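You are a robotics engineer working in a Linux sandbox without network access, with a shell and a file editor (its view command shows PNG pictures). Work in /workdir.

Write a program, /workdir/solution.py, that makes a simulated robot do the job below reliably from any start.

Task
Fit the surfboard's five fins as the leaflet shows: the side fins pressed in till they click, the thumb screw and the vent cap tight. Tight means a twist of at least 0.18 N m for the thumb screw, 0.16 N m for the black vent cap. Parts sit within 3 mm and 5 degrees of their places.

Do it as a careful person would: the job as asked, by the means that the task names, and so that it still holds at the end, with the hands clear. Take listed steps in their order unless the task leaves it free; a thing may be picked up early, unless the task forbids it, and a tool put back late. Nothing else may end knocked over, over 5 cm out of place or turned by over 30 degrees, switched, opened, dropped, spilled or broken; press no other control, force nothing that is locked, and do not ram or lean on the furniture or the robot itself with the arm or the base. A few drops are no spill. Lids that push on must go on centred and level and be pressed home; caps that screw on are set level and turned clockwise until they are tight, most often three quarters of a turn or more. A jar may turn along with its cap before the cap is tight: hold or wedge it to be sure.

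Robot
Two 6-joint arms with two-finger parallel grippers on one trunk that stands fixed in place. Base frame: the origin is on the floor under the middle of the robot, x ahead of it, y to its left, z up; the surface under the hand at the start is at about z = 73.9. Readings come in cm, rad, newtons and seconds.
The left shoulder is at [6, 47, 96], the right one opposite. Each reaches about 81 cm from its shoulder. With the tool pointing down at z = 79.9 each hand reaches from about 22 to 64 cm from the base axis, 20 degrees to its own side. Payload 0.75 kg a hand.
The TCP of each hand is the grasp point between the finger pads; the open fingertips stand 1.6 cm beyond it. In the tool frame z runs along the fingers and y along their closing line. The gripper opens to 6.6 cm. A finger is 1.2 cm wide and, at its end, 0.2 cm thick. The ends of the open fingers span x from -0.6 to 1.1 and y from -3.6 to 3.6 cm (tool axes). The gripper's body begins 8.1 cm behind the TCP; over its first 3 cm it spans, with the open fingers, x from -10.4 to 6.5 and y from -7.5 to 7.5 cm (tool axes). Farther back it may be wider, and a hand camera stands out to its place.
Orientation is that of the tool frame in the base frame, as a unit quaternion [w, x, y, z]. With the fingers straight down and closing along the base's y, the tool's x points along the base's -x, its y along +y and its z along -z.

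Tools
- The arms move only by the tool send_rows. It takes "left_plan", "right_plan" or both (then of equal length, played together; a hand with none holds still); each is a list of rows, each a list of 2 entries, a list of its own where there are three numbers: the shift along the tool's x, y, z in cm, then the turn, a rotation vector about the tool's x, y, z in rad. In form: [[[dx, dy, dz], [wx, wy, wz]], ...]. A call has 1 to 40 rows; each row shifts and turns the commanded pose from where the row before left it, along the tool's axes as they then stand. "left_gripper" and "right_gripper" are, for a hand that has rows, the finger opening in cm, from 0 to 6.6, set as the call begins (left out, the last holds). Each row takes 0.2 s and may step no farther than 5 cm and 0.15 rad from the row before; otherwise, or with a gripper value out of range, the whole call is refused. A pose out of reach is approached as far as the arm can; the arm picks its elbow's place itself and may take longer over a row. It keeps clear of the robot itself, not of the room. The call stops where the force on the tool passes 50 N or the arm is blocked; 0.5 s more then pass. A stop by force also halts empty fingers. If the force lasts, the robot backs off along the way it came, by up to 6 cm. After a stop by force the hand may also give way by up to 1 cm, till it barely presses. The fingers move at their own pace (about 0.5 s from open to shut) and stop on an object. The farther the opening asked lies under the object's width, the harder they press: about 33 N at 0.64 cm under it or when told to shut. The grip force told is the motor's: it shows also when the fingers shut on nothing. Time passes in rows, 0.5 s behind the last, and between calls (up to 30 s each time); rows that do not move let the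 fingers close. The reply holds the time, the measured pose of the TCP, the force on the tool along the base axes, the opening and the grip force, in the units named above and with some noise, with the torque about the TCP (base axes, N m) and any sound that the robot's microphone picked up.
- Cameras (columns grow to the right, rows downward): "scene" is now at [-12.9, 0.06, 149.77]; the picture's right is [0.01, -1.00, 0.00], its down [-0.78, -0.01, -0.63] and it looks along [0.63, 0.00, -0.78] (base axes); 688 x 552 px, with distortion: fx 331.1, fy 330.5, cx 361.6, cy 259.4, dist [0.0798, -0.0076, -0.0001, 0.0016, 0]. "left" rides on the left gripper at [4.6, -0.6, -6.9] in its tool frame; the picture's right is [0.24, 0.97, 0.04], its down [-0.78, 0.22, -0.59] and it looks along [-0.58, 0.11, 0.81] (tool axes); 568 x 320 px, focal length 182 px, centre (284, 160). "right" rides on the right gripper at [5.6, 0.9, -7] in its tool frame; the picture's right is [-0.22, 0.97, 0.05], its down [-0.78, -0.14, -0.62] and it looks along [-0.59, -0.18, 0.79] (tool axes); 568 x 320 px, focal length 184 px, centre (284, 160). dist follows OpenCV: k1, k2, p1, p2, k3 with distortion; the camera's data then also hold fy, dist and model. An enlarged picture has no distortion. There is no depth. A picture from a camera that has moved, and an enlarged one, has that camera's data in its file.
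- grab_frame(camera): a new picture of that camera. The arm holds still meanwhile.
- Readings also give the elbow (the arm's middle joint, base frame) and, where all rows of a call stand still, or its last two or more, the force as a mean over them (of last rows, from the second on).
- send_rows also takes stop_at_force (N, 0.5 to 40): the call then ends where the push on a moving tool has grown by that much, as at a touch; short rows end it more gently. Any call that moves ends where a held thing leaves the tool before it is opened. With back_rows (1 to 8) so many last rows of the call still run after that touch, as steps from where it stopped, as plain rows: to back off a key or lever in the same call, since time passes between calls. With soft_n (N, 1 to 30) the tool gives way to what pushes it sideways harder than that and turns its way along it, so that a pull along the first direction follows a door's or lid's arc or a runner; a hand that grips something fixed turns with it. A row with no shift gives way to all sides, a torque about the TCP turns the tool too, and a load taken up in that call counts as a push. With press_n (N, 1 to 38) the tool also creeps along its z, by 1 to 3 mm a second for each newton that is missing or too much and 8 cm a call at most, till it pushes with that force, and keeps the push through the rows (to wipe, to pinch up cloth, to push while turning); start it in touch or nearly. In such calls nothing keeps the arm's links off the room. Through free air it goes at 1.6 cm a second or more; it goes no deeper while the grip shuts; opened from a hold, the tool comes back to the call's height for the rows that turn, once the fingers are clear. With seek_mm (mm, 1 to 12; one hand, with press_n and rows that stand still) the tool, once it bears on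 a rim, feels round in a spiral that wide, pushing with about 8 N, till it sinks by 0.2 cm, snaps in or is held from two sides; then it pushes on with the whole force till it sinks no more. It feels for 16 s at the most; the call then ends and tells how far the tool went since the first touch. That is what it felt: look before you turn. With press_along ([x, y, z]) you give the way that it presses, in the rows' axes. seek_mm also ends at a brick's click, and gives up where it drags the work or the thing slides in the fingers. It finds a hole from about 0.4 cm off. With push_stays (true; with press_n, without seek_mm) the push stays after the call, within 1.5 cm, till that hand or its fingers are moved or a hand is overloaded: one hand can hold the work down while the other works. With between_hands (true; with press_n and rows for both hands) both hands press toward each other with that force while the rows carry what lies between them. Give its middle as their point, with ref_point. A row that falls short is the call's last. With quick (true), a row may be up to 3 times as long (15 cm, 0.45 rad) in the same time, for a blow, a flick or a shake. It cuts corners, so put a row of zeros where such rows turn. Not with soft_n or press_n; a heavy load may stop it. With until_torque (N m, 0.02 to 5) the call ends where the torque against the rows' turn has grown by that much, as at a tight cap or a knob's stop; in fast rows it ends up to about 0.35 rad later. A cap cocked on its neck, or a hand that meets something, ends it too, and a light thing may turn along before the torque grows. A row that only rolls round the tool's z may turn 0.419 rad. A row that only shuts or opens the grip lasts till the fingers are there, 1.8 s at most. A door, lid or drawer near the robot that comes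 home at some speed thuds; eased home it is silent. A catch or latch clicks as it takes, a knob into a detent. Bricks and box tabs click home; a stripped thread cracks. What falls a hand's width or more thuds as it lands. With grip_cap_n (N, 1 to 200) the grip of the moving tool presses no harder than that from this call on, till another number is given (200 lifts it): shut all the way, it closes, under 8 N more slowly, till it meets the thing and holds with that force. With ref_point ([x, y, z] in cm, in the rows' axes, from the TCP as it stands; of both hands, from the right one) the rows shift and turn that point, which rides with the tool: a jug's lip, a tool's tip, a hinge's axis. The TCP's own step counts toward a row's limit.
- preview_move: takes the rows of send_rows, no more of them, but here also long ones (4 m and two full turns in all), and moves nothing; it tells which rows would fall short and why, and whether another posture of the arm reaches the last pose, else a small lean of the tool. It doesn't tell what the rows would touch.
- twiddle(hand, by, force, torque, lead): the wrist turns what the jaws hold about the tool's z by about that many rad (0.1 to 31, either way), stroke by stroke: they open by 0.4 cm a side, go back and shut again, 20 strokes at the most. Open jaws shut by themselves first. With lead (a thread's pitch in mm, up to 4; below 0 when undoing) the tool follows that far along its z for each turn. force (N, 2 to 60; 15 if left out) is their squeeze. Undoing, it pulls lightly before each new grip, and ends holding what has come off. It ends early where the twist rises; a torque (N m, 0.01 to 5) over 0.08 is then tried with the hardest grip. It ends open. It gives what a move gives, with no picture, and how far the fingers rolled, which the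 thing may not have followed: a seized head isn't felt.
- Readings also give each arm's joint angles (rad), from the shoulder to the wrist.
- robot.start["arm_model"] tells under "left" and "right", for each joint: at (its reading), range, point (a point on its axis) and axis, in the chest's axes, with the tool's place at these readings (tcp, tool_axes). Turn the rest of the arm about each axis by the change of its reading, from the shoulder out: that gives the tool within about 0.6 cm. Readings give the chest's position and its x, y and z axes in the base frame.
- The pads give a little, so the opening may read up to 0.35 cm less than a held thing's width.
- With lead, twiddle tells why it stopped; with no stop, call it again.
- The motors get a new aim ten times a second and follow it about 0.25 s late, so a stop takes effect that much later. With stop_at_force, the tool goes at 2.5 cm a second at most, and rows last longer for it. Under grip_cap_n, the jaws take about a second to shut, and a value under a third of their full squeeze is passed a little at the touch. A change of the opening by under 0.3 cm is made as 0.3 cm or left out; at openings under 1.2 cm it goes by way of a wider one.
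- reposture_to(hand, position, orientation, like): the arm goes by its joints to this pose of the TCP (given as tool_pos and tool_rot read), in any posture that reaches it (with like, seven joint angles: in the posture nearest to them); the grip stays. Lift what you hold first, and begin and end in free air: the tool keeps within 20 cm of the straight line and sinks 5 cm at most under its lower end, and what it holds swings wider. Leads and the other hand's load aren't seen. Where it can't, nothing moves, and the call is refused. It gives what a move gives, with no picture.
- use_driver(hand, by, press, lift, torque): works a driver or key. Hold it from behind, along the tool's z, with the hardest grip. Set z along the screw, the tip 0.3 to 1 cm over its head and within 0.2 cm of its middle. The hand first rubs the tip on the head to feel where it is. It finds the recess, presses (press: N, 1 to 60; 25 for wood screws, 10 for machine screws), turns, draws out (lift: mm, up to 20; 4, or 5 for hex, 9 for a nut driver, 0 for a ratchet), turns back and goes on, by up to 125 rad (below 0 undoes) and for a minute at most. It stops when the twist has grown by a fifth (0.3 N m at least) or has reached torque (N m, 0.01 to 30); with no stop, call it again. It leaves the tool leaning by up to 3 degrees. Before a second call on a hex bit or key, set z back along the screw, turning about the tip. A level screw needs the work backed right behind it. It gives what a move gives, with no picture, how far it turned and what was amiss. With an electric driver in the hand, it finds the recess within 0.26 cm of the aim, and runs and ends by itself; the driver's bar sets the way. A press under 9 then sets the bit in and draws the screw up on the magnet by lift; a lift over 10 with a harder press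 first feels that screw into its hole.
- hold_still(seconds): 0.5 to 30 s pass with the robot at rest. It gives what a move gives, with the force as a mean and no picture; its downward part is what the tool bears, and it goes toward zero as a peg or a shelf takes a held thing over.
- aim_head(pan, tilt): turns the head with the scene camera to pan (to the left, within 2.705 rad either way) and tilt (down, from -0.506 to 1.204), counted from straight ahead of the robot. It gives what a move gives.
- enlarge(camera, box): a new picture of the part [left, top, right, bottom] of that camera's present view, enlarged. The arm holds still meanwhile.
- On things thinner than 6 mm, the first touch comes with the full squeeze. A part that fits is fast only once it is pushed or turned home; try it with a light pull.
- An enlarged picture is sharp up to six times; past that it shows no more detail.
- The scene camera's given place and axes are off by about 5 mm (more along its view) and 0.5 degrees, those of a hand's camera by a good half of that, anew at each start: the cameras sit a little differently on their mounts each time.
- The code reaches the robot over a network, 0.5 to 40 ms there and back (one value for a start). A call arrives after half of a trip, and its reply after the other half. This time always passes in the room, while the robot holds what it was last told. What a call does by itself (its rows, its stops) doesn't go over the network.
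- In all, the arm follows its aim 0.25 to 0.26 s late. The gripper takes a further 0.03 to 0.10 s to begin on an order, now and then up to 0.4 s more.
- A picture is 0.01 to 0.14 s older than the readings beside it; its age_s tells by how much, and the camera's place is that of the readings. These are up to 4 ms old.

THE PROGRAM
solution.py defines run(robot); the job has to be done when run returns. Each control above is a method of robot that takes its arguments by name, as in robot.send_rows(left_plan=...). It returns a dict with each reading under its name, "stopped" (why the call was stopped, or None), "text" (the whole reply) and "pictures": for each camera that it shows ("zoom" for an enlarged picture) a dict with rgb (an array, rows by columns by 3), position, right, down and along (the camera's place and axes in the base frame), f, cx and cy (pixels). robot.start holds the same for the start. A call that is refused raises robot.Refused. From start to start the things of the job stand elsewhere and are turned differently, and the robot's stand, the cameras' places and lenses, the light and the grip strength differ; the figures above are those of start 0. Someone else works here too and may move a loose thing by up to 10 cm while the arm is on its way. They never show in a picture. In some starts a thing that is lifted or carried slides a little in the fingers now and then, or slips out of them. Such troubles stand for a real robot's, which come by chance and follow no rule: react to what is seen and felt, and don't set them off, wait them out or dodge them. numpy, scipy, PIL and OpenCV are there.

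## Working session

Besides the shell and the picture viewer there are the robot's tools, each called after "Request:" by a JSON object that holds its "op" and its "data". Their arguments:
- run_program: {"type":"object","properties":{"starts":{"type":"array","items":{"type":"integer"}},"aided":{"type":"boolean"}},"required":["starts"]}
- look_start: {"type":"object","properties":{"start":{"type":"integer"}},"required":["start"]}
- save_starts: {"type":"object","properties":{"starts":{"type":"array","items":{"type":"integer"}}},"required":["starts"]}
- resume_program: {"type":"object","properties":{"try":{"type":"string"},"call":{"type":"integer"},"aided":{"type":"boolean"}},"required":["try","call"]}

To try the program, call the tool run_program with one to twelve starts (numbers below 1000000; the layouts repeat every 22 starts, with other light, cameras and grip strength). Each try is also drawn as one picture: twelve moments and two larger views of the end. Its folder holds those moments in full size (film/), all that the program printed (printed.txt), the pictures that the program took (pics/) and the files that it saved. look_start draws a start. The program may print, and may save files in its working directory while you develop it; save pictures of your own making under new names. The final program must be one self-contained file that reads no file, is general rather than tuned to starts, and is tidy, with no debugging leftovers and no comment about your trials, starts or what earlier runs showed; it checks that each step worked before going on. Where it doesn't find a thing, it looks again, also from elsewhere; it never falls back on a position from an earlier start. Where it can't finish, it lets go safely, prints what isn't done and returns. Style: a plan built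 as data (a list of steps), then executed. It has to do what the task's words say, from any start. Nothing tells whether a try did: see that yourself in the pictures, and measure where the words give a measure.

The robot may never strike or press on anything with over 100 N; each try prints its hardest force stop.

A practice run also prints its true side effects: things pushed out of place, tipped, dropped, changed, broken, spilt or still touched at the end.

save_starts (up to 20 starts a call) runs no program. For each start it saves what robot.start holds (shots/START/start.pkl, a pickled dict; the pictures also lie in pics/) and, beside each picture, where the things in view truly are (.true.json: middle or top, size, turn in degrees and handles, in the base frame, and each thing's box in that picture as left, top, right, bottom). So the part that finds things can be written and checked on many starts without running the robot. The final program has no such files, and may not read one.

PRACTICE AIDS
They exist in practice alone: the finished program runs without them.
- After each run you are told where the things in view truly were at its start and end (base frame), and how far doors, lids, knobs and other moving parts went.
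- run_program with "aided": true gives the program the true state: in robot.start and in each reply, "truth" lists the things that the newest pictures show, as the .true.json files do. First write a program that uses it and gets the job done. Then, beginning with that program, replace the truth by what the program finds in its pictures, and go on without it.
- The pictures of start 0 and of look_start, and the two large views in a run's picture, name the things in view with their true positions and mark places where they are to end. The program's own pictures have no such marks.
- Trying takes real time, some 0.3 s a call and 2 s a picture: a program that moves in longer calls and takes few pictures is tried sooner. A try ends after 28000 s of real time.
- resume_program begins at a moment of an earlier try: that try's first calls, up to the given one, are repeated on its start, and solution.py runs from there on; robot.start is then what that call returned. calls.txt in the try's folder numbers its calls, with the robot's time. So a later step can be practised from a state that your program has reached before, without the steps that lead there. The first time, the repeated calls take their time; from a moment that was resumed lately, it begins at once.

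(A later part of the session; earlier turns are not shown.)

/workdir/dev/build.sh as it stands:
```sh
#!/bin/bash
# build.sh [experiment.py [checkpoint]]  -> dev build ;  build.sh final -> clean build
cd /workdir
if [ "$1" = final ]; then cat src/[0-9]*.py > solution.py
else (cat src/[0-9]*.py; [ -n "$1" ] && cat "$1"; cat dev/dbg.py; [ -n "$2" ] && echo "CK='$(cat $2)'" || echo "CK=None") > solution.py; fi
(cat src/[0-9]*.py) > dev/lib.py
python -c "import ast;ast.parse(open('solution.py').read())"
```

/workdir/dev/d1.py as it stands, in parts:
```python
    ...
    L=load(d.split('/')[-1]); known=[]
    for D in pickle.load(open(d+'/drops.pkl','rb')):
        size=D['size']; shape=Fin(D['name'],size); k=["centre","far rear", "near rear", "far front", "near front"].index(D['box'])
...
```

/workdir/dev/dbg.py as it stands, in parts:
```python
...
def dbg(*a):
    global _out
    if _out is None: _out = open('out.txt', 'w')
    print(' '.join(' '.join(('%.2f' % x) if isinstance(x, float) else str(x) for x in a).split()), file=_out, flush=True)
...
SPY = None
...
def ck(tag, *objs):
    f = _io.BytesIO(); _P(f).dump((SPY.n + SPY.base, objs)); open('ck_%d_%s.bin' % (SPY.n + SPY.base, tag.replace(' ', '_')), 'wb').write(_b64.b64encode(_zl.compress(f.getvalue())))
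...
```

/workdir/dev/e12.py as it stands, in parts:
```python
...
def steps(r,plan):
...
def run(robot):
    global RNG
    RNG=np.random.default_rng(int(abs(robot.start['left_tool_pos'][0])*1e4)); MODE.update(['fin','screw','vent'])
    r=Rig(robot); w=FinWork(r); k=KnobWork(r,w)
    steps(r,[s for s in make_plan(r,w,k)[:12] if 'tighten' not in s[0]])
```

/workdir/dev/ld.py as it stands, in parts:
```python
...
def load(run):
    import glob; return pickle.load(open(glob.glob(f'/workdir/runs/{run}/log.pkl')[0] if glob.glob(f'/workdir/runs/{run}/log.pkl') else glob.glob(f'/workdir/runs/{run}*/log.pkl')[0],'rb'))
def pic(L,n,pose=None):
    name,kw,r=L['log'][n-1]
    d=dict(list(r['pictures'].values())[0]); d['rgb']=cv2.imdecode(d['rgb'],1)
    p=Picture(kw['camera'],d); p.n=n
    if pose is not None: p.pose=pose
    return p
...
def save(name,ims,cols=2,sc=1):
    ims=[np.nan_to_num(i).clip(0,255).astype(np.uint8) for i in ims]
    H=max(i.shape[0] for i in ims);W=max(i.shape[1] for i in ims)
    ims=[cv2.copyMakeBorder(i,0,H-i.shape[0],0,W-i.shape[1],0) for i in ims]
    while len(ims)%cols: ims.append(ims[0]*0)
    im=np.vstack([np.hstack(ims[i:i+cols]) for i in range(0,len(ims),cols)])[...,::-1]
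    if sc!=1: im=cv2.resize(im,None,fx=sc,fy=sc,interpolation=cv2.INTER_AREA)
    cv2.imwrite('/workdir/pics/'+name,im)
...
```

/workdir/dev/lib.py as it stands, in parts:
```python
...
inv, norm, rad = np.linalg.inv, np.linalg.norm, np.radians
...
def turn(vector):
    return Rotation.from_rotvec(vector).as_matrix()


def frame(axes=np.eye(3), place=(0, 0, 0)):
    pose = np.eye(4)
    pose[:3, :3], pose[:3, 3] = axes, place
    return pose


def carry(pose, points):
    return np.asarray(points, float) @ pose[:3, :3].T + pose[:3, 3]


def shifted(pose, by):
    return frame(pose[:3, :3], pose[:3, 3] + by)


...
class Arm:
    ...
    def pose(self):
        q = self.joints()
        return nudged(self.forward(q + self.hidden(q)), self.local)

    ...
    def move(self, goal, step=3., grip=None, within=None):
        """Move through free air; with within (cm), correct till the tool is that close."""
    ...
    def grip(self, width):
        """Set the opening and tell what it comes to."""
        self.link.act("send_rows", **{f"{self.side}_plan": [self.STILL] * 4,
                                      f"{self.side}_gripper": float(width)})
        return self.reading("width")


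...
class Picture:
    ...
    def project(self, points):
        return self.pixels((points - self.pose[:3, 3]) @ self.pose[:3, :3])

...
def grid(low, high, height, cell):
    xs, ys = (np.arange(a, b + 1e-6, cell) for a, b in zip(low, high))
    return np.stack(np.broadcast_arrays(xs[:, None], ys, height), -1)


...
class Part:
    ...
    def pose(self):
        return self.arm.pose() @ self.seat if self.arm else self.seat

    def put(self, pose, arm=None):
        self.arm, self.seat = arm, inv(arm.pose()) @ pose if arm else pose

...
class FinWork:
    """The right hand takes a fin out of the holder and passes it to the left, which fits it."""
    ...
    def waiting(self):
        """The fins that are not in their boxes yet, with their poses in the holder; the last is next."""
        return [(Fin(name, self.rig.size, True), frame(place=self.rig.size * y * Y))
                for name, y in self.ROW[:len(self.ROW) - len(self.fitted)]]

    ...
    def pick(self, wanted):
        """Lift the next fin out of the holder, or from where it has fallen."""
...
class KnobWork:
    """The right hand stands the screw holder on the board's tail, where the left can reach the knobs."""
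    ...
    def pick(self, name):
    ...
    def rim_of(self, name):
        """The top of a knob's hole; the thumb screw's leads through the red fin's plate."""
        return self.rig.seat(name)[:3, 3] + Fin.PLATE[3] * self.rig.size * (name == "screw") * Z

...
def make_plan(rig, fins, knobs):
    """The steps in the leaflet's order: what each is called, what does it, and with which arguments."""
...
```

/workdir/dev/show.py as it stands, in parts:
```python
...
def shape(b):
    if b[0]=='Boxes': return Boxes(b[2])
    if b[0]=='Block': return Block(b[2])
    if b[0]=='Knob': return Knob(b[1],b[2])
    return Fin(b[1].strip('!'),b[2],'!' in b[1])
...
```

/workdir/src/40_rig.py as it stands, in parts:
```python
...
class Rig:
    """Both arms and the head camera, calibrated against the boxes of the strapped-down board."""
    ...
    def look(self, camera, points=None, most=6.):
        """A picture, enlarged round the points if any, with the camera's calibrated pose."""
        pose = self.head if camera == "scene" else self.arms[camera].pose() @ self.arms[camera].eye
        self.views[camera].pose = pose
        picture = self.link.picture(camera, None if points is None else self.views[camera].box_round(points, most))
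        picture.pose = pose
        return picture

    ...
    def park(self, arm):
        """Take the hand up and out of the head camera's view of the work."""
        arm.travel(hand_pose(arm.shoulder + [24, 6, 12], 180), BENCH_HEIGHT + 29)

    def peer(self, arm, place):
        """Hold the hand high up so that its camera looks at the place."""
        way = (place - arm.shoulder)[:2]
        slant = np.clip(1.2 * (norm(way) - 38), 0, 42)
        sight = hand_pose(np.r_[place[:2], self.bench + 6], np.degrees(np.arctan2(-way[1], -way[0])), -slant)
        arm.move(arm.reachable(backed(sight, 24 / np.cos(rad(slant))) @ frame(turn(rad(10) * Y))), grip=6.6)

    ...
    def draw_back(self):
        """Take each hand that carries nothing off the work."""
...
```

View /workdir/pics/a.png

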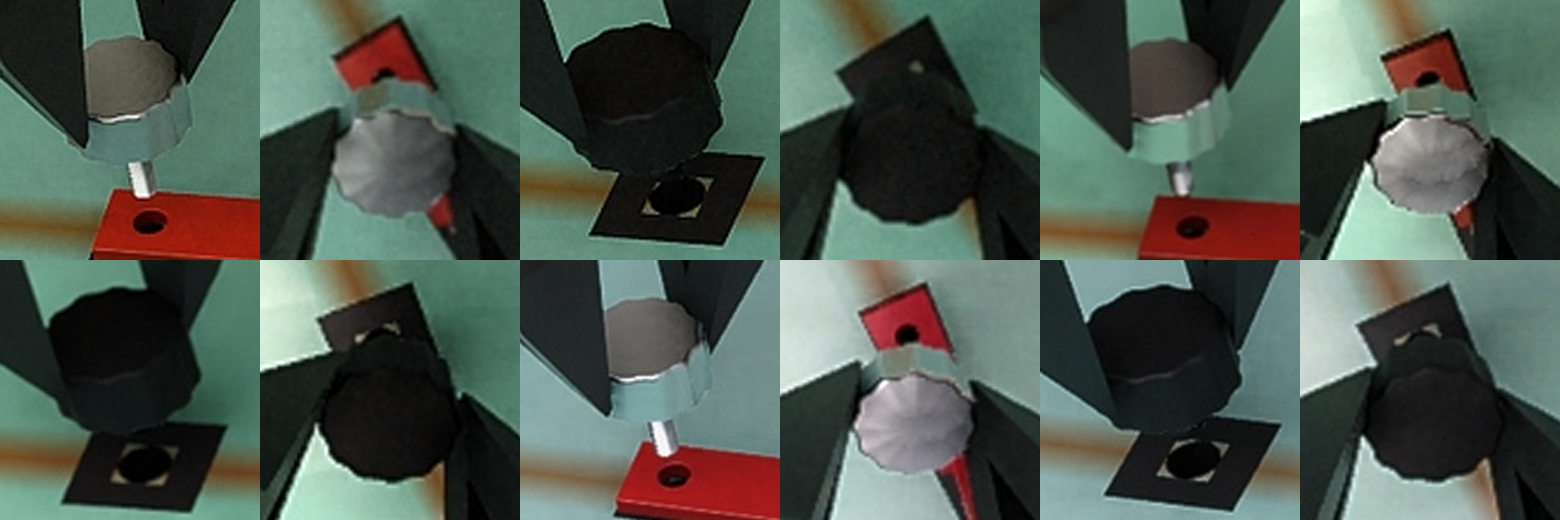

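```bash
cd /workdir/dev; sed -n '/^def ck(/,$p' dbg.py; (sed -n '1,/^def run/p' e5.py | head -n -1; sed -n '/^def steps/,/^MODE/p' e12.py | head -n -1; cat <<'E'
def run(robot):
    RNG=np.random.default_rng(int(abs(robot.start['left_tool_pos'][0])*1e4))
    r=Rig(robot); w=FinWork(r); k=KnobWork(r,w); arm=r.left
    steps(r,make_plan(r,w,k)[:7])
    area=grid((20,-25),(75,60),r.bench+5,5).reshape(-1,3); data=[]
    for name in ('screw','vent'):
        ref=r.look('scene',area); ck('before '+name,r,w,k,7)
        knob=k.pick(name); h=arm.pose(); u=RNG.uniform()
        if u<.5: g=shifted(h,np.r_[RNG.normal(0,.4,2),RNG.uniform(0,5)])
        else: g=shifted(h,np.r_[RNG.uniform(0,.45)*(r.rim_of(name)-h[:3,3])[:2]*(0,1),r.board[2,3]+(9 if u<.75 else 17)-h[2,3]]); arm.move(shifted(h,(g-h)[2,3]*Z))
        arm.move(g,1.); last=knob.pose
        r.carried=None; knob.put(last); arm.move(shifted(g,np.r_[RNG.normal(0,.3,2),.5])@frame(turn(RNG.normal(0,.06)*Y)),.5,grip=knob.shape.thick+.4); arm.grip(0)
        r.draw_back(); now=r.look('scene',area); r.look('scene'); T=[t for t in SPY.truth if ('thumb' if name=='screw' else 'cap') in t['name']]
        dbg('DROP',name,carry(inv(r.board),last[:3,3]),[(carry(inv(r.board),t['centre']),t.get('tilt')) for t in T])
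        d=dict(name=name,ref=ref.n,now=now.n,last=last,T=T,block=k.block.pose,pics=[])
        for t in T:
            c=np.array(t['centre'])
            if c[2]>70:
                p=r.look('scene',np.array([c-4,c+4])); d['pics'].append((p.n,p.pose))
                a=min(r.arms.values(),key=lambda a:norm(a.shoulder-c)); r.peer(a,c); p=r.look(a.side,np.array([c-4,c+4])); d['pics'].append((p.n,p.pose)); r.park(a)
        data.append(d); k.waiting.remove(name)
    _pk.dump(data,open('drops.pkl','wb'))
E
) > e13.py; ./build.sh dev/e13.py
```

```text
def ck(tag, *objs):
    f = _io.BytesIO(); _P(f).dump((SPY.n + SPY.base, objs)); open('ck_%d_%s.bin' % (SPY.n + SPY.base, tag.replace(' ', '_')), 'wb').write(_b64.b64encode(_zl.compress(f.getvalue())))
def restore():
    SPY.base, objs = _U(_io.BytesIO(_zl.decompress(_b64.b64decode(CK)))).load(); return objs
Spy.base = 0
```

Request:
{"op": "run_program", "data": {"starts": [0,1,2,3,4,5,6,7,8,9,10,11], "aided": true}}

```text
start 0: the program ran to its end; ended at 255 s after 197 calls; force stops 0; side effects: fin screw is still touched; picture: runs/050_start0/film.png
truly, at the start (base frame, cm): red centre fin middle [54.3, 4.2, 81.8], turned -90.0 degrees; orange fin middle [31.4, 2.2, 80.9], turned -90.0 degrees; orange fin middle [37.0, 2.2, 80.9], turned -90.0 degrees; yellow fin middle [42.6, 2.5, 79.6], turned -90.0 degrees; yellow fin middle [48.2, 2.5, 79.6], turned -90.0 degrees; thumb screw middle [29.5, -14.4, 76.4], turned -139.0 degrees; black vent cap middle [34.9, -12.8, 76.4], turned 54.0 degrees; screw holder middle [32.2, -13.6, 75.0], turned -73.0 degrees; fin holder middle [42.6, 3.4, 75.1], turned -90.0 degrees
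truly, at the end (base frame, cm): red centre fin middle [48.5, 24.4, 87.8], turned -87.0 degrees; orange fin middle [31.2, 2.1, 80.9], turned -91.0 degrees; orange fin middle [36.8, 2.1, 80.9], turned -91.0 degrees; yellow fin middle [42.5, 2.3, 79.6], turned -91.0 degrees; yellow fin middle [48.1, 2.3, 79.6], turned -91.0 degrees; thumb screw middle [41.8, 13.3, 87.2], turned -63.0 degrees; black vent cap middle [41.3, 18.7, 84.8], turned 131.0 degrees; screw holder middle [41.5, 16.0, 83.5], turned 4.0 degrees; fin holder middle [42.5, 3.2, 75.1], turned -91.0 degrees
DONE
AttributeError: 'Rig' object has no attribute 'rim_of'

start 1: the program ran to its end; ended at 310 s after 240 calls; force stops 0; side effects: fin vent is still touched; picture: runs/050_start1/film.png
truly, at the start (base frame, cm): red centre fin middle [54.8, -4.9, 81.4], turned -89.0 degrees; orange fin middle [31.9, -7.3, 80.4], turned -89.0 degrees; orange fin middle [37.5, -7.2, 80.4], turned -89.0 degrees; yellow fin middle [43.1, -6.8, 79.2], turned -89.0 degrees; yellow fin middle [48.8, -6.7, 79.2], turned -89.0 degrees; thumb screw middle [48.5, -23.2, 75.9], turned -1.0 degrees; black vent cap middle [53.1, -20.0, 75.9], turned 69.0 degrees; fin holder middle [43.1, -5.9, 74.7], turned -89.0 degrees; screw holder middle [50.8, -21.6, 74.6], turned -55.0 degrees
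truly, at the end (base frame, cm): red centre fin middle [49.1, 21.1, 87.4], turned -87.0 degrees; orange fin middle [31.9, -7.3, 80.4], turned -89.0 degrees; orange fin middle [37.5, -7.2, 80.4], turned -89.0 degrees; yellow fin middle [43.1, -6.8, 79.2], turned -89.0 degrees; yellow fin middle [48.8, -6.7, 79.2], turned -89.0 degrees; thumb screw middle [43.3, 9.1, 85.7], turned 59.0 degrees; black vent cap middle [43.1, 14.4, 86.6], turned 129.0 degrees; screw holder middle [43.4, 11.5, 83.0], turned 6.0 degrees; fin holder middle [43.1, -5.9, 74.7], turned -89.0 degrees; leaflet middle [75.5, -9.7, 87.3], turned -101.0 degrees
DONE
AttributeError: 'Rig' object has no attribute 'rim_of'

start 2: the program ran to its end; ended at 383 s after 297 calls; force stops 0; side effects: fin vent is still touched; picture: runs/050_start2/film.png
truly, at the start (base frame, cm): red centre fin middle [60.5, -6.5, 82.2], turned -86.0 degrees; orange fin middle [37.5, -10.0, 81.2], turned -86.0 degrees; orange fin middle [43.2, -9.7, 81.2], turned -86.0 degrees; yellow fin middle [48.8, -9.0, 80.0], turned -87.0 degrees; yellow fin middle [54.5, -8.6, 80.0], turned -86.0 degrees; thumb screw middle [37.4, -24.3, 76.7], turned -58.0 degrees; black vent cap middle [42.7, -26.5, 76.7], turned -79.0 degrees; screw holder middle [40.1, -25.4, 75.4], turned -113.0 degrees; fin holder middle [48.7, -8.1, 75.5], turned -86.0 degrees
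truly, at the end (base frame, cm): red centre fin middle [49.5, 19.6, 88.3], turned -89.0 degrees; orange fin middle [36.3, -10.4, 81.2], turned -88.0 degrees; orange fin middle [42.0, -10.0, 81.2], turned -87.0 degrees; yellow fin middle [47.7, -9.3, 80.0], turned -87.0 degrees; yellow fin middle [53.4, -9.0, 80.0], turned -87.0 degrees; thumb screw middle [42.0, 10.1, 85.2], turned 52.0 degrees; black vent cap middle [41.6, 15.8, 87.7], turned 36.0 degrees; screw holder middle [41.8, 12.9, 83.9], turned 2.0 degrees; fin holder middle [47.6, -8.4, 75.5], turned -87.0 degrees
DONE
AttributeError: 'Rig' object has no attribute 'rim_of'

start 3: the program ran to its end; ended at 257 s after 200 calls; force stops 0; side effects: fin screw is still touched; picture: runs/050_start3/film.png
truly, at the start (base frame, cm): red centre fin middle [59.4, -8.5, 82.2], turned -94.0 degrees; orange fin middle [34.5, -8.8, 81.2], turned -94.0 degrees; orange fin middle [40.6, -9.2, 81.2], turned -94.0 degrees; yellow fin middle [46.6, -9.4, 79.8], turned -94.0 degrees; yellow fin middle [52.7, -9.8, 79.8], turned -94.0 degrees; thumb screw middle [32.6, -23.1, 76.3], turned -63.0 degrees; black vent cap middle [38.5, -24.4, 76.3], turned -124.0 degrees; screw holder middle [35.6, -23.7, 74.9], turned -102.0 degrees; fin holder middle [46.7, -8.4, 75.0], turned -94.0 degrees
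truly, at the end (base frame, cm): red centre fin middle [52.6, 16.1, 88.7], turned -93.0 degrees; orange fin middle [34.5, -8.8, 81.2], turned -94.0 degrees; orange fin middle [40.6, -9.2, 81.2], turned -94.0 degrees; yellow fin middle [46.6, -9.4, 79.8], turned -94.0 degrees; yellow fin middle [52.7, -9.9, 79.8], turned -94.0 degrees; thumb screw middle [43.6, 6.8, 87.8], turned 37.0 degrees; black vent cap middle [44.0, 12.8, 85.4], turned -24.0 degrees; screw holder middle [43.8, 9.8, 84.0], turned -3.0 degrees; fin holder middle [46.7, -8.4, 75.0], turned -94.0 degrees
DONE
AttributeError: 'Rig' object has no attribute 'rim_of'

start 4: the program ran to its end; ended at 296 s after 217 calls; force stops 0; side effects: fin screw is still touched; fin holder was pushed out of place; picture: runs/050_start4/film.png
truly, at the start (base frame, cm): red centre fin middle [59.9, -1.1, 81.7], turned -70.0 degrees; orange fin middle [37.1, -11.6, 80.7], turned -70.0 degrees; orange fin middle [42.9, -9.5, 80.7], turned -70.0 degrees; yellow fin middle [48.5, -7.2, 79.3], turned -70.0 degrees; yellow fin middle [54.3, -5.1, 79.3], turned -70.0 degrees; thumb screw middle [42.1, -28.6, 75.7], turned -75.0 degrees; black vent cap middle [48.1, -29.6, 75.7], turned 87.0 degrees; fin holder middle [48.2, -6.2, 74.4], turned -70.0 degrees; screw holder middle [45.1, -29.1, 74.3], turned -100.0 degrees
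truly, at the end (base frame, cm): red centre fin middle [50.6, 16.1, 88.2], turned -92.0 degrees; orange fin middle [28.5, -14.7, 80.7], turned -71.0 degrees; orange fin middle [34.4, -12.6, 80.7], turned -71.0 degrees; yellow fin middle [40.0, -10.3, 79.3], turned -71.0 degrees; yellow fin middle [45.8, -8.3, 79.3], turned -71.0 degrees; thumb screw middle [41.9, 4.5, 87.3], turned 22.0 degrees; black vent cap middle [42.1, 10.6, 84.9], turned -175.0 degrees; screw holder middle [42.1, 7.5, 83.5], turned -2.0 degrees; fin holder middle [39.6, -9.4, 74.4], turned -71.0 degrees
DONE
AttributeError: 'Rig' object has no attribute 'rim_of'

start 5: the program ran to its end; ended at 356 s after 270 calls; force stops 0; side effects: none; picture: runs/050_start5/film.png
truly, at the start (base frame, cm): red centre fin middle [61.9, -7.4, 81.6], turned -106.0 degrees; orange fin middle [38.6, -2.9, 80.6], turned -107.0 degrees; orange fin middle [44.2, -4.5, 80.6], turned -106.0 degrees; yellow fin middle [49.8, -5.8, 79.3], turned -106.0 degrees; yellow fin middle [55.3, -7.4, 79.3], turned -106.0 degrees; thumb screw middle [36.0, -23.2, 75.9], turned 149.0 degrees; black vent cap middle [41.5, -25.2, 75.9], turned -148.0 degrees; screw holder middle [38.8, -24.2, 74.6], turned -110.0 degrees; fin holder middle [50.1, -4.9, 74.7], turned -106.0 degrees
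truly, at the end (base frame, cm): red centre fin middle [49.8, 20.5, 87.7], turned -85.0 degrees; orange fin middle [38.6, -2.9, 80.6], turned -107.0 degrees; orange fin middle [44.2, -4.5, 80.6], turned -106.0 degrees; yellow fin middle [49.8, -5.8, 79.3], turned -106.0 degrees; yellow fin middle [55.4, -7.4, 79.3], turned -106.0 degrees; thumb screw middle [47.8, 18.0, 83.3], turned 80.0 degrees; black vent cap middle [42.4, 14.0, 84.6], turned -29.0 degrees
DONE

start 6: the program ran to its end; ended at 357 s after 267 calls; force stops 0; side effects: fin vent is still touched; picture: runs/050_start6/film.png
truly, at the start (base frame, cm): red centre fin middle [61.5, -5.2, 83.9], turned -88.0 degrees; orange fin middle [35.7, -8.4, 82.8], turned -88.0 degrees; orange fin middle [42.1, -8.2, 82.8], turned -88.0 degrees; yellow fin middle [48.4, -7.6, 81.4], turned -88.0 degrees; yellow fin middle [54.7, -7.4, 81.4], turned -88.0 degrees; thumb screw middle [54.7, -26.0, 77.7], turned -73.0 degrees; black vent cap middle [60.6, -28.3, 77.7], turned -154.0 degrees; fin holder middle [48.4, -6.6, 76.4], turned -88.0 degrees; screw holder middle [57.6, -27.1, 76.2], turned -111.0 degrees
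truly, at the end (base frame, cm): red centre fin middle [51.5, 17.5, 90.7], turned -88.0 degrees; orange fin middle [32.4, -9.3, 82.8], turned -93.0 degrees; orange fin middle [39.9, -9.6, 82.8], turned -93.0 degrees; yellow fin middle [46.2, -9.5, 81.4], turned -93.0 degrees; yellow fin middle [52.6, -9.8, 81.4], turned -93.0 degrees; thumb screw middle [42.1, 3.8, 76.7], turned 140.0 degrees; black vent cap middle [43.7, 9.3, 89.5], turned -42.0 degrees; screw holder middle [43.8, 6.4, 85.8], turned 2.0 degrees; fin holder middle [46.2, -8.5, 76.4], turned -93.0 degrees
DONE
AttributeError: 'Rig' object has no attribute 'rim_of'

start 7: the program ran to its end; ended at 352 s after 259 calls; force stops 0; side effects: none; picture: runs/050_start7/film.png
truly, at the start (base frame, cm): red centre fin middle [60.4, -10.7, 82.7], turned -106.0 degrees; orange fin middle [36.2, -6.1, 81.6], turned -106.0 degrees; orange fin middle [42.0, -7.7, 81.6], turned -106.0 degrees; yellow fin middle [47.8, -9.0, 80.3], turned -106.0 degrees; yellow fin middle [53.6, -10.7, 80.3], turned -106.0 degrees; thumb screw middle [47.2, -23.7, 76.8], turned 169.0 degrees; black vent cap middle [53.1, -24.8, 76.8], turned 167.0 degrees; screw holder middle [50.2, -24.3, 75.4], turned -101.0 degrees; fin holder middle [48.1, -8.1, 75.5], turned -106.0 degrees
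truly, at the end (base frame, cm): red centre fin middle [51.3, 16.0, 89.1], turned -90.0 degrees; orange fin middle [36.2, -6.1, 81.6], turned -106.0 degrees; orange fin middle [42.0, -7.7, 81.6], turned -106.0 degrees; yellow fin middle [47.8, -9.1, 80.3], turned -106.0 degrees; yellow fin middle [53.6, -10.7, 80.3], turned -106.0 degrees; thumb screw middle [41.7, 6.9, 75.5], turned -37.0 degrees; black vent cap middle [48.1, 10.5, 84.5], turned 166.0 degrees
DONE

start 8: the program ran to its end; ended at 260 s after 197 calls; force stops 0; side effects: fin screw is still touched; picture: runs/050_start8/film.png
truly, at the start (base frame, cm): red centre fin middle [58.3, -10.2, 82.6], turned -103.0 degrees; orange fin middle [33.2, -6.8, 81.5], turned -103.0 degrees; orange fin middle [39.2, -8.1, 81.5], turned -103.0 degrees; yellow fin middle [45.3, -9.2, 80.1], turned -103.0 degrees; yellow fin middle [51.3, -10.6, 80.1], turned -103.0 degrees; thumb screw middle [39.7, -25.3, 76.5], turned -10.0 degrees; black vent cap middle [45.2, -28.3, 76.5], turned -110.0 degrees; screw holder middle [42.5, -26.8, 75.1], turned -119.0 degrees; fin holder middle [45.5, -8.2, 75.2], turned -103.0 degrees; leaflet middle [74.0, -16.6, 87.8], turned -95.0 degrees
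truly, at the end (base frame, cm): red centre fin middle [50.9, 18.6, 89.2], turned -94.0 degrees; orange fin middle [33.2, -6.8, 81.5], turned -103.0 degrees; orange fin middle [39.2, -8.1, 81.5], turned -103.0 degrees; yellow fin middle [45.3, -9.2, 80.1], turned -103.0 degrees; yellow fin middle [51.3, -10.6, 80.1], turned -103.0 degrees; thumb screw middle [42.5, 5.6, 88.0], turned 105.0 degrees; black vent cap middle [43.1, 11.8, 85.8], turned 4.0 degrees; screw holder middle [42.9, 8.7, 84.4], turned -5.0 degrees; fin holder middle [45.5, -8.2, 75.2], turned -103.0 degrees; leaflet middle [74.0, -16.6, 87.8], turned -95.0 degrees
DONE
AttributeError: 'Rig' object has no attribute 'rim_of'

start 9: the program ran to its end; ended at 318 s after 249 calls; force stops 0; side effects: fin vent is still touched; picture: runs/050_start9/film.png
truly, at the start (base frame, cm): red centre fin middle [55.2, -2.9, 82.1], turned -111.0 degrees; orange fin middle [31.8, 3.9, 81.1], turned -111.0 degrees; orange fin middle [37.4, 1.7, 81.1], turned -111.0 degrees; yellow fin middle [43.0, -0.1, 79.8], turned -111.0 degrees; yellow fin middle [48.5, -2.3, 79.8], turned -111.0 degrees; thumb screw middle [51.8, -26.5, 76.4], turned 115.0 degrees; black vent cap middle [56.6, -23.0, 76.4], turned 94.0 degrees; fin holder middle [43.4, 0.8, 75.1], turned -111.0 degrees; screw holder middle [54.2, -24.8, 75.0], turned -53.0 degrees
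truly, at the end (base frame, cm): red centre fin middle [48.4, 21.5, 88.5], turned -84.0 degrees; orange fin middle [31.8, 3.9, 81.1], turned -111.0 degrees; orange fin middle [37.3, 1.7, 81.1], turned -111.0 degrees; yellow fin middle [42.9, -0.2, 79.8], turned -111.0 degrees; yellow fin middle [48.4, -2.3, 79.8], turned -111.0 degrees; thumb screw middle [40.1, 13.4, 86.3], turned 176.0 degrees; black vent cap middle [40.3, 17.3, 87.9], turned 152.0 degrees; screw holder middle [40.5, 14.3, 83.9], turned 5.0 degrees; fin holder middle [43.3, 0.7, 75.1], turned -111.0 degrees
DONE
AttributeError: 'Rig' object has no attribute 'rim_of'

start 10: the program ran to its end; ended at 351 s after 266 calls; force stops 0; side effects: fin vent is still touched; picture: runs/050_start10/film.png
truly, at the start (base frame, cm): red centre fin middle [60.9, -4.4, 82.4], turned -86.0 degrees; orange fin middle [35.7, -8.2, 81.3], turned -86.0 degrees; orange fin middle [41.9, -7.8, 81.3], turned -86.0 degrees; yellow fin middle [48.1, -7.1, 79.9], turned -86.0 degrees; yellow fin middle [54.3, -6.7, 79.9], turned -86.0 degrees; thumb screw middle [45.0, -27.1, 76.3], turned 153.0 degrees; black vent cap middle [50.5, -30.0, 76.3], turned 155.0 degrees; screw holder middle [47.8, -28.5, 74.9], turned -119.0 degrees; fin holder middle [48.0, -6.0, 75.0], turned -86.0 degrees
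truly, at the end (base frame, cm): red centre fin middle [52.3, 18.2, 89.0], turned -89.0 degrees; orange fin middle [32.7, -8.6, 81.3], turned -88.0 degrees; orange fin middle [39.0, -8.1, 81.3], turned -87.0 degrees; yellow fin middle [45.2, -7.5, 79.9], turned -87.0 degrees; yellow fin middle [51.4, -7.2, 79.9], turned -87.0 degrees; thumb screw middle [44.7, 6.1, 87.1], turned -88.0 degrees; black vent cap middle [44.0, 12.3, 88.0], turned -87.0 degrees; screw holder middle [44.2, 9.3, 84.2], turned 1.0 degrees; fin holder middle [45.1, -6.5, 75.0], turned -87.0 degrees
DONE
AttributeError: 'Rig' object has no attribute 'rim_of'

start 11: the program ran to its end; ended at 376 s after 287 calls; force stops 0; side effects: fin vent was dropped, not set down; picture: runs/050_start11/film.png
truly, at the start (base frame, cm): red centre fin middle [57.5, -1.8, 81.7], turned -84.0 degrees; orange fin middle [34.1, -6.3, 80.7], turned -84.0 degrees; orange fin middle [39.9, -5.7, 80.7], turned -84.0 degrees; yellow fin middle [45.6, -4.8, 79.4], turned -82.0 degrees; yellow fin middle [51.4, -4.2, 79.4], turned -84.0 degrees; thumb screw middle [50.2, -23.9, 76.0], turned 44.0 degrees; black vent cap middle [56.0, -23.6, 76.0], turned 67.0 degrees; fin holder middle [45.5, -3.9, 74.7], turned -84.0 degrees; screw holder middle [53.1, -23.8, 74.6], turned -86.0 degrees
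truly, at the end (base frame, cm): red centre fin middle [53.1, 18.2, 87.9], turned -91.0 degrees; orange fin middle [32.4, -6.7, 80.7], turned -85.0 degrees; orange fin middle [38.3, -6.1, 80.7], turned -85.0 degrees; yellow fin middle [44.0, -5.2, 79.4], turned -83.0 degrees; yellow fin middle [49.9, -4.7, 79.4], turned -85.0 degrees; thumb screw middle [46.5, 6.9, 85.8], turned 104.0 degrees; black vent cap middle [45.7, 13.0, 85.8], turned 154.0 degrees
DONE
```

```bash
cd /workdir/dev; sed -i 's/r.rim_of/k.rim_of/' e13.py; ./build.sh dev/e13.py; grep -h DROP ../runs/050_*/out.txt
```

```text
DROP screw [10.9 -6.29 9.18] [(array([10.89, -6.14, 3.68]), 0)]
DROP screw [11.22 -7.84 6.81] [(array([11.02, -8.37, 3.66]), 0)]
DROP screw [11.06 -8.78 10.05] [(array([10.63, -7.13, 3.79]), 94)]
DROP vent [ 4.39 -7.41 10.33] [(array([ 4.64, -7.85, 3.79]), 0)]
DROP screw [ 8.58 -7.84 6.87] [(array([ 7.92, -8.06, 2.59]), 0)]
DROP screw [11.18 -7.8 8.83] [(array([ 1.1 , -2.29, 1.3 ]), 93)]
DROP vent [ 5.65 -7.72 9.23] [(array([ 4.71, -7.96, 2.6 ]), 0)]
DROP screw [12.98 -7.72 7.2 ] [(array([13.51, -9.91, -7.69]), 180)]
DROP screw [10.69 -8.02 8.25] [(array([ 8.44, -9.73, -7.98]), 93)]
DROP vent [ 5.14 -8.3 7.82] [(array([ 4.89, -3.3 , 1.02]), 180)]
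DROP screw [ 8.94 -8.33 6.84] [(array([ 5.7 , -8.54, 3.29]), 93)]
```

Request:
{"op": "run_program", "data": {"starts": [12,13,14,15,16,17,18,19,20,21,0,3], "aided": true}}

```text
start 12: the program ran to its end; ended at 387 s after 282 calls; force stops 0; side effects: fin vent was dropped, not set down; picture: runs/051_start12/film.png
truly, at the start (base frame, cm): red centre fin middle [52.4, -1.6, 81.1], turned -85.0 degrees; orange fin middle [29.3, -5.5, 80.1], turned -85.0 degrees; orange fin middle [35.0, -5.1, 80.1], turned -85.0 degrees; yellow fin middle [40.7, -4.3, 78.9], turned -85.0 degrees; yellow fin middle [46.3, -3.9, 78.9], turned -85.0 degrees; thumb screw middle [45.7, -16.1, 75.6], turned 103.0 degrees; black vent cap middle [51.3, -17.2, 75.6], turned 171.0 degrees; fin holder middle [40.6, -3.4, 74.3], turned -85.0 degrees; screw holder middle [48.5, -16.6, 74.2], turned -101.0 degrees
truly, at the end (base frame, cm): red centre fin middle [47.4, 27.6, 87.2], turned -86.0 degrees; orange fin middle [29.3, -5.5, 80.1], turned -85.0 degrees; orange fin middle [35.0, -5.1, 80.1], turned -85.0 degrees; yellow fin middle [40.7, -4.3, 78.9], turned -85.0 degrees; yellow fin middle [46.3, -3.9, 78.9], turned -85.0 degrees; thumb screw middle [30.3, 14.9, 74.0], turned -131.0 degrees; black vent cap middle [38.3, 30.6, 83.0], turned -152.0 degrees; screw holder middle [41.0, 17.3, 82.8], turned 4.0 degrees
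DONE

start 13: the program ran to its end; ended at 372 s after 275 calls; force stops 0; side effects: none; picture: runs/051_start13/film.png
truly, at the start (base frame, cm): red centre fin middle [62.0, -7.9, 81.2], turned -90.0 degrees; orange fin middle [39.2, -10.1, 80.2], turned -90.0 degrees; orange fin middle [44.8, -10.1, 80.2], turned -90.0 degrees; yellow fin middle [50.4, -9.7, 79.0], turned -90.0 degrees; yellow fin middle [56.0, -9.7, 79.0], turned -90.0 degrees; thumb screw middle [46.3, -24.4, 75.7], turned -52.0 degrees; black vent cap middle [51.6, -22.7, 75.7], turned -126.0 degrees; screw holder middle [48.9, -23.5, 74.4], turned -73.0 degrees; fin holder middle [50.4, -8.8, 74.5], turned -90.0 degrees
truly, at the end (base frame, cm): red centre fin middle [50.7, 14.2, 87.1], turned -85.0 degrees; orange fin middle [38.0, -10.5, 80.2], turned -90.0 degrees; orange fin middle [43.7, -10.3, 80.2], turned -90.0 degrees; yellow fin middle [49.3, -10.0, 79.0], turned -90.0 degrees; yellow fin middle [54.8, -10.0, 79.0], turned -90.0 degrees; thumb screw middle [50.8, -0.5, 74.8], turned -165.0 degrees; black vent cap middle [43.5, 11.4, 85.1], turned -47.0 degrees
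DONE

start 14: the program ran to its end; ended at 372 s after 276 calls; force stops 0; side effects: none; picture: runs/051_start14/film.png
truly, at the start (base frame, cm): red centre fin middle [57.8, 0.0, 83.2], turned -74.0 degrees; orange fin middle [35.5, -8.6, 82.2], turned -74.0 degrees; orange fin middle [41.1, -7.0, 82.2], turned -74.0 degrees; yellow fin middle [46.6, -5.1, 80.9], turned -74.0 degrees; yellow fin middle [52.3, -3.5, 80.9], turned -74.0 degrees; thumb screw middle [42.4, -24.3, 77.5], turned 21.0 degrees; black vent cap middle [48.1, -25.7, 77.5], turned -1.0 degrees; fin holder middle [46.4, -4.2, 76.2], turned -74.0 degrees; screw holder middle [45.3, -25.0, 76.1], turned -104.0 degrees
truly, at the end (base frame, cm): red centre fin middle [50.3, 16.8, 89.4], turned -90.0 degrees; orange fin middle [30.6, -10.5, 82.2], turned -75.0 degrees; orange fin middle [36.4, -8.9, 82.2], turned -75.0 degrees; yellow fin middle [42.0, -7.1, 80.9], turned -76.0 degrees; yellow fin middle [47.7, -5.6, 80.9], turned -76.0 degrees; thumb screw middle [42.0, 5.7, 87.3], turned -143.0 degrees; black vent cap middle [49.2, 5.5, 85.1], turned 139.0 degrees
DONE

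start 15: the program ran to its end; ended at 351 s after 269 calls; force stops 0; side effects: none; picture: runs/051_start15/film.png
truly, at the start (base frame, cm): red centre fin middle [62.3, -9.8, 82.3], turned -102.0 degrees; orange fin middle [38.6, -6.8, 81.3], turned -102.0 degrees; orange fin middle [44.3, -8.0, 81.3], turned -102.0 degrees; yellow fin middle [50.1, -9.0, 80.0], turned -102.0 degrees; yellow fin middle [55.7, -10.2, 80.0], turned -102.0 degrees; thumb screw middle [43.0, -26.0, 76.6], turned 43.0 degrees; black vent cap middle [48.3, -23.8, 76.6], turned -30.0 degrees; screw holder middle [45.7, -24.9, 75.3], turned -68.0 degrees; fin holder middle [50.3, -8.0, 75.4], turned -102.0 degrees
truly, at the end (base frame, cm): red centre fin middle [55.1, 18.5, 88.5], turned -93.0 degrees; orange fin middle [38.5, -6.8, 81.3], turned -102.0 degrees; orange fin middle [44.2, -8.1, 81.3], turned -102.0 degrees; yellow fin middle [50.0, -9.0, 80.0], turned -102.0 degrees; yellow fin middle [55.6, -10.3, 80.0], turned -102.0 degrees; thumb screw middle [44.2, 12.7, 86.7], turned -162.0 degrees; black vent cap middle [47.0, 15.7, 86.2], turned 12.0 degrees
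DONE

start 16: the program ran to its end; ended at 356 s after 263 calls; force stops 0; side effects: none; picture: runs/051_start16/film.png
truly, at the start (base frame, cm): red centre fin middle [55.9, -2.7, 82.8], turned -89.0 degrees; orange fin middle [32.5, -5.3, 81.8], turned -89.0 degrees; orange fin middle [38.2, -5.1, 81.8], turned -89.0 degrees; yellow fin middle [44.0, -4.7, 80.5], turned -89.0 degrees; yellow fin middle [49.7, -4.6, 80.5], turned -89.0 degrees; thumb screw middle [32.6, -27.1, 77.2], turned -162.0 degrees; black vent cap middle [38.0, -29.2, 77.2], turned 168.0 degrees; screw holder middle [35.3, -28.2, 75.9], turned -111.0 degrees; fin holder middle [44.0, -3.8, 76.0], turned -89.0 degrees
truly, at the end (base frame, cm): red centre fin middle [50.8, 16.2, 89.0], turned -90.0 degrees; orange fin middle [32.5, -5.3, 81.8], turned -89.0 degrees; orange fin middle [38.2, -5.1, 81.8], turned -89.0 degrees; yellow fin middle [44.0, -4.7, 80.5], turned -89.0 degrees; yellow fin middle [49.7, -4.6, 80.5], turned -89.0 degrees; thumb screw middle [42.3, 6.0, 86.9], turned -5.0 degrees; black vent cap middle [42.9, 14.8, 86.9], turned -81.0 degrees
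DONE

start 17: the program ran to its end; ended at 369 s after 278 calls; force stops 0; side effects: none; picture: runs/051_start17/film.png
truly, at the start (base frame, cm): red centre fin middle [54.7, -1.8, 83.1], turned -84.0 degrees; orange fin middle [31.2, -6.4, 82.1], turned -84.0 degrees; orange fin middle [37.0, -5.8, 82.1], turned -84.0 degrees; yellow fin middle [42.8, -4.9, 80.8], turned -84.0 degrees; yellow fin middle [48.6, -4.2, 80.8], turned -84.0 degrees; thumb screw middle [45.0, -22.9, 77.4], turned -148.0 degrees; black vent cap middle [50.8, -21.8, 77.4], turned 152.0 degrees; fin holder middle [42.7, -3.9, 76.1], turned -84.0 degrees; screw holder middle [47.9, -22.4, 76.0], turned -80.0 degrees; leaflet middle [71.5, -13.6, 88.6], turned -96.0 degrees
truly, at the end (base frame, cm): red centre fin middle [52.0, 18.6, 89.3], turned -90.0 degrees; orange fin middle [31.2, -6.4, 82.1], turned -84.0 degrees; orange fin middle [37.0, -5.8, 82.1], turned -84.0 degrees; yellow fin middle [42.8, -4.9, 80.8], turned -84.0 degrees; yellow fin middle [48.6, -4.2, 80.8], turned -84.0 degrees; thumb screw middle [44.0, 9.3, 87.2], turned 70.0 degrees; black vent cap middle [45.0, 22.9, 84.9], turned 113.0 degrees
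DONE

start 18: the program ran to its end; ended at 390 s after 281 calls; force stops 0; side effects: none; picture: runs/051_start18/film.png
truly, at the start (base frame, cm): red centre fin middle [57.8, 0.1, 82.5], turned -84.0 degrees; orange fin middle [32.1, -5.1, 81.4], turned -84.0 degrees; orange fin middle [38.4, -4.4, 81.4], turned -84.0 degrees; yellow fin middle [44.8, -3.4, 80.0], turned -84.0 degrees; yellow fin middle [51.1, -2.6, 80.0], turned -84.0 degrees; thumb screw middle [34.8, -21.0, 76.3], turned 161.0 degrees; black vent cap middle [40.3, -17.7, 76.3], turned 62.0 degrees; screw holder middle [37.5, -19.4, 74.8], turned -59.0 degrees; fin holder middle [44.6, -2.3, 74.9], turned -84.0 degrees
truly, at the end (base frame, cm): red centre fin middle [48.5, 22.5, 89.3], turned -83.0 degrees; orange fin middle [29.2, -5.6, 81.4], turned -84.0 degrees; orange fin middle [36.2, -4.9, 81.4], turned -85.0 degrees; yellow fin middle [42.5, -4.0, 80.0], turned -85.0 degrees; yellow fin middle [48.9, -3.4, 80.0], turned -85.0 degrees; thumb screw middle [45.8, 16.1, 84.8], turned -38.0 degrees; black vent cap middle [38.5, 30.4, 84.6], turned -168.0 degrees; screw holder middle [39.8, 16.4, 84.4], turned 6.0 degrees
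DONE

start 19: the program ran to its end; ended at 407 s after 322 calls; force stops 0; side effects: fin vent on the floor; picture: runs/051_start19/film.png
truly, at the start (base frame, cm): red centre fin middle [60.4, -6.2, 83.1], turned -90.0 degrees; orange fin middle [36.3, -8.3, 82.1], turned -90.0 degrees; orange fin middle [42.2, -8.3, 82.1], turned -90.0 degrees; yellow fin middle [48.1, -8.0, 80.8], turned -90.0 degrees; yellow fin middle [54.0, -8.0, 80.8], turned -90.0 degrees; thumb screw middle [39.7, -20.4, 77.4], turned 160.0 degrees; black vent cap middle [45.1, -22.9, 77.4], turned 56.0 degrees; screw holder middle [42.4, -21.6, 76.0], turned -115.0 degrees; fin holder middle [48.1, -7.0, 76.1], turned -90.0 degrees
truly, at the end (base frame, cm): 
DONE

start 20: the program ran to its end; ended at 345 s after 264 calls; force stops 0; side effects: none; picture: runs/051_start20/film.png
truly, at the start (base frame, cm): red centre fin middle [62.7, -15.9, 80.9], turned -122.0 degrees; orange fin middle [42.5, -5.5, 79.9], turned -122.0 degrees; orange fin middle [47.2, -8.5, 79.9], turned -122.0 degrees; yellow fin middle [52.0, -11.2, 78.7], turned -122.0 degrees; yellow fin middle [56.7, -14.1, 78.7], turned -122.0 degrees; thumb screw middle [38.4, -30.2, 75.5], turned -175.0 degrees; black vent cap middle [43.8, -29.3, 75.5], turned 166.0 degrees; screw holder middle [41.1, -29.7, 74.2], turned -81.0 degrees; fin holder middle [52.5, -10.4, 74.3], turned -122.0 degrees
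truly, at the end (base frame, cm): 
DONE

start 21: the program ran to its end; ended at 338 s after 258 calls; force stops 0; side effects: fin screw on the floor; picture: runs/051_start21/film.png
truly, at the start (base frame, cm): red centre fin middle [52.9, 3.7, 82.0], turned -93.0 degrees; orange fin middle [29.4, 2.7, 81.0], turned -93.0 degrees; orange fin middle [35.1, 2.4, 81.0], turned -93.0 degrees; yellow fin middle [40.8, 2.5, 79.7], turned -93.0 degrees; yellow fin middle [46.6, 2.2, 79.7], turned -93.0 degrees; thumb screw middle [49.8, -14.0, 76.4], turned -127.0 degrees; black vent cap middle [54.4, -17.5, 76.4], turned -89.0 degrees; fin holder middle [40.9, 3.4, 75.1], turned -93.0 degrees; screw holder middle [52.1, -15.8, 75.0], turned -127.0 degrees
truly, at the end (base frame, cm): red centre fin middle [51.0, 20.8, 88.1], turned -94.0 degrees; orange fin middle [29.4, 2.7, 81.0], turned -93.0 degrees; orange fin middle [35.1, 2.4, 81.0], turned -93.0 degrees; yellow fin middle [40.8, 2.5, 79.7], turned -93.0 degrees; yellow fin middle [46.6, 2.2, 79.7], turned -93.0 degrees; black vent cap middle [52.2, 12.3, 83.6], turned 175.0 degrees
DONE

start 0: the program ran to its end; ended at 409 s after 331 calls; force stops 0; side effects: fin screw on the floor; picture: runs/051_start0/film.png
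truly, at the start (base frame, cm): red centre fin middle [54.3, 4.2, 81.8], turned -90.0 degrees; orange fin middle [31.4, 2.2, 80.9], turned -90.0 degrees; orange fin middle [37.0, 2.2, 80.9], turned -90.0 degrees; yellow fin middle [42.6, 2.5, 79.6], turned -90.0 degrees; yellow fin middle [48.2, 2.5, 79.6], turned -90.0 degrees; thumb screw middle [29.5, -14.4, 76.4], turned -139.0 degrees; black vent cap middle [34.9, -12.8, 76.4], turned 54.0 degrees; screw holder middle [32.2, -13.6, 75.0], turned -73.0 degrees; fin holder middle [42.6, 3.4, 75.1], turned -90.0 degrees
truly, at the end (base frame, cm): red centre fin middle [48.5, 24.4, 87.8], turned -87.0 degrees; orange fin middle [31.4, 2.2, 80.9], turned -90.0 degrees; orange fin middle [37.0, 2.2, 80.9], turned -90.0 degrees; yellow fin middle [42.6, 2.5, 79.6], turned -90.0 degrees; yellow fin middle [48.2, 2.5, 79.6], turned -90.0 degrees; thumb screw middle [51.1, 50.3, 1.1], turned -40.0 degrees; black vent cap middle [61.5, -29.8, 75.0], turned -103.0 degrees
DONE

start 3: the program ran to its end; ended at 353 s after 269 calls; force stops 0; side effects: fin vent on the floor; picture: runs/051_start3/film.png
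truly, at the start (base frame, cm): red centre fin middle [59.4, -8.5, 82.2], turned -94.0 degrees; orange fin middle [34.5, -8.8, 81.2], turned -94.0 degrees; orange fin middle [40.6, -9.2, 81.2], turned -94.0 degrees; yellow fin middle [46.6, -9.4, 79.8], turned -94.0 degrees; yellow fin middle [52.7, -9.8, 79.8], turned -94.0 degrees; thumb screw middle [32.6, -23.1, 76.3], turned -63.0 degrees; black vent cap middle [38.5, -24.4, 76.3], turned -124.0 degrees; screw holder middle [35.6, -23.7, 74.9], turned -102.0 degrees; fin holder middle [46.7, -8.4, 75.0], turned -94.0 degrees
truly, at the end (base frame, cm): red centre fin middle [52.7, 16.2, 88.7], turned -93.0 degrees; orange fin middle [34.5, -8.8, 81.2], turned -94.0 degrees; orange fin middle [40.6, -9.3, 81.2], turned -94.0 degrees; yellow fin middle [46.6, -9.4, 79.8], turned -94.0 degrees; yellow fin middle [52.7, -9.9, 79.8], turned -94.0 degrees; thumb screw middle [47.4, 20.2, 83.7], turned 152.0 degrees; black vent cap middle [18.3, 63.1, 1.1], turned -77.0 degrees
DONE
```

```bash
cd /workdir/dev; grep DROP ../runs/051_*/out.txt | sed 's/.*start//; s/.out.txt:DROP//'; cat > q12.py <<'E'
from ld import *
import glob
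ims=[]
for f in sorted(glob.glob('../runs/05[01]_*/drops.pkl')):
    run=f.split('/')[-2]; L=load(run)
    for d in pickle.load(open(f,'rb')):
        for n,pose in d['pics']:
            p=pic(L,n,pose); C=np.array(d['T'][0]['centre']); c=p.project(C); s=3.2*p.focal[0]/norm(C-pose[:3,3])
            k=80/s; M=np.array([[k,0,80-k*c[0]],[0,k,80-k*c[1]]]); im=cv2.warpAffine(p.rgb,M,(160,160),flags=cv2.INTER_CUBIC).clip(0,255).astype(np.uint8); cv2.putText(im,run[9:]+d['name'][0],(2,12),0,.45,(255,0,255),1); ims.append(im)
save('a.png',ims,12)
E
python q12.py
```

```text
0 screw [ 5.15 -7.24 7.77] [(array([ 5.16, -6.74, 4.51]), 0)]
0 vent [ 4.43 -7.23 10.03] [(array([54.21, 10.42, -7.99]), 51)]
12 screw [11.59 -6.73 7.36] [(array([ 11.11, -17.72, -7.92]), 62)]
12 vent [-3.08 -6.73 15.8 ] [(array([-4.02, -8.7 , 1.08]), 93)]
13 screw [ 8.52 -8.28 5.91] [(array([13.7 , -1.29, -6.89]), 180)]
13 vent [ 1.66 -7.39 6.16] [(array([ 1.27, -7.66, 3.41]), 0)]
14 screw [12.22 -7.6 7.33] [(array([10.57, -7.7 , 3.03]), 93)]
14 vent [ 6.45 -7.83 9.88] [(array([10.39, 0. , 0.83]), 93)]
15 screw [ 0.47 -9.02 7.97] [(array([ 5.56, -9.83, 3.47]), 180)]
15 vent [ 1.4 -9.02 5.3 ] [(array([ 2.44, -7.06, 2.97]), 49)]
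16 screw [ 5.93 -8.1 7.83] [(array([ 6.09, -7.86, 3.5 ]), 0)]
16 vent [ 0.51 -7.94 7.94] [(array([ 0.69, -7.6 , 3.2 ]), 0)]
17 screw [ 6.75 -7.93 7.95] [(array([ 6.88, -7.65, 3.76]), 0)]
17 vent [-0.33 -7.97 7.97] [(array([-4.73, -6.71, 1.16]), 180)]
18 screw [ 4.68 -9.13 15.85] [(array([ 5.24, -3.96, 1.82]), 180)]
18 vent [-2.21 -9.01 7.75] [(array([-9.82, -9.53, 1.62]), 93)]
19 screw [ 7.08 -8.75 10.48] [(array([ 6.6 , -3.07, 1.28]), 93)]
19 vent [-2.73 -8.29 16.53] []
20 screw [ 9.98 -7.55 8.33] []
20 vent [ 3.7 -6.91 8.96] []
21 screw [ 8.49 -8.93 6.79] [(array([ -1.69, -102.2 , -81.48]), 93)]
21 vent [ 1.66 -8.37 16.07] [(array([6.91, 1.84, 1.02]), 51)]
3 screw [ 1.24 -9.06 7.48] [(array([-6. , -6.4 , 0.83]), 62)]
3 vent [-3.48 -8.91 16.1 ] [(array([-46.44, -36.89, -81.77]), 93)]
```

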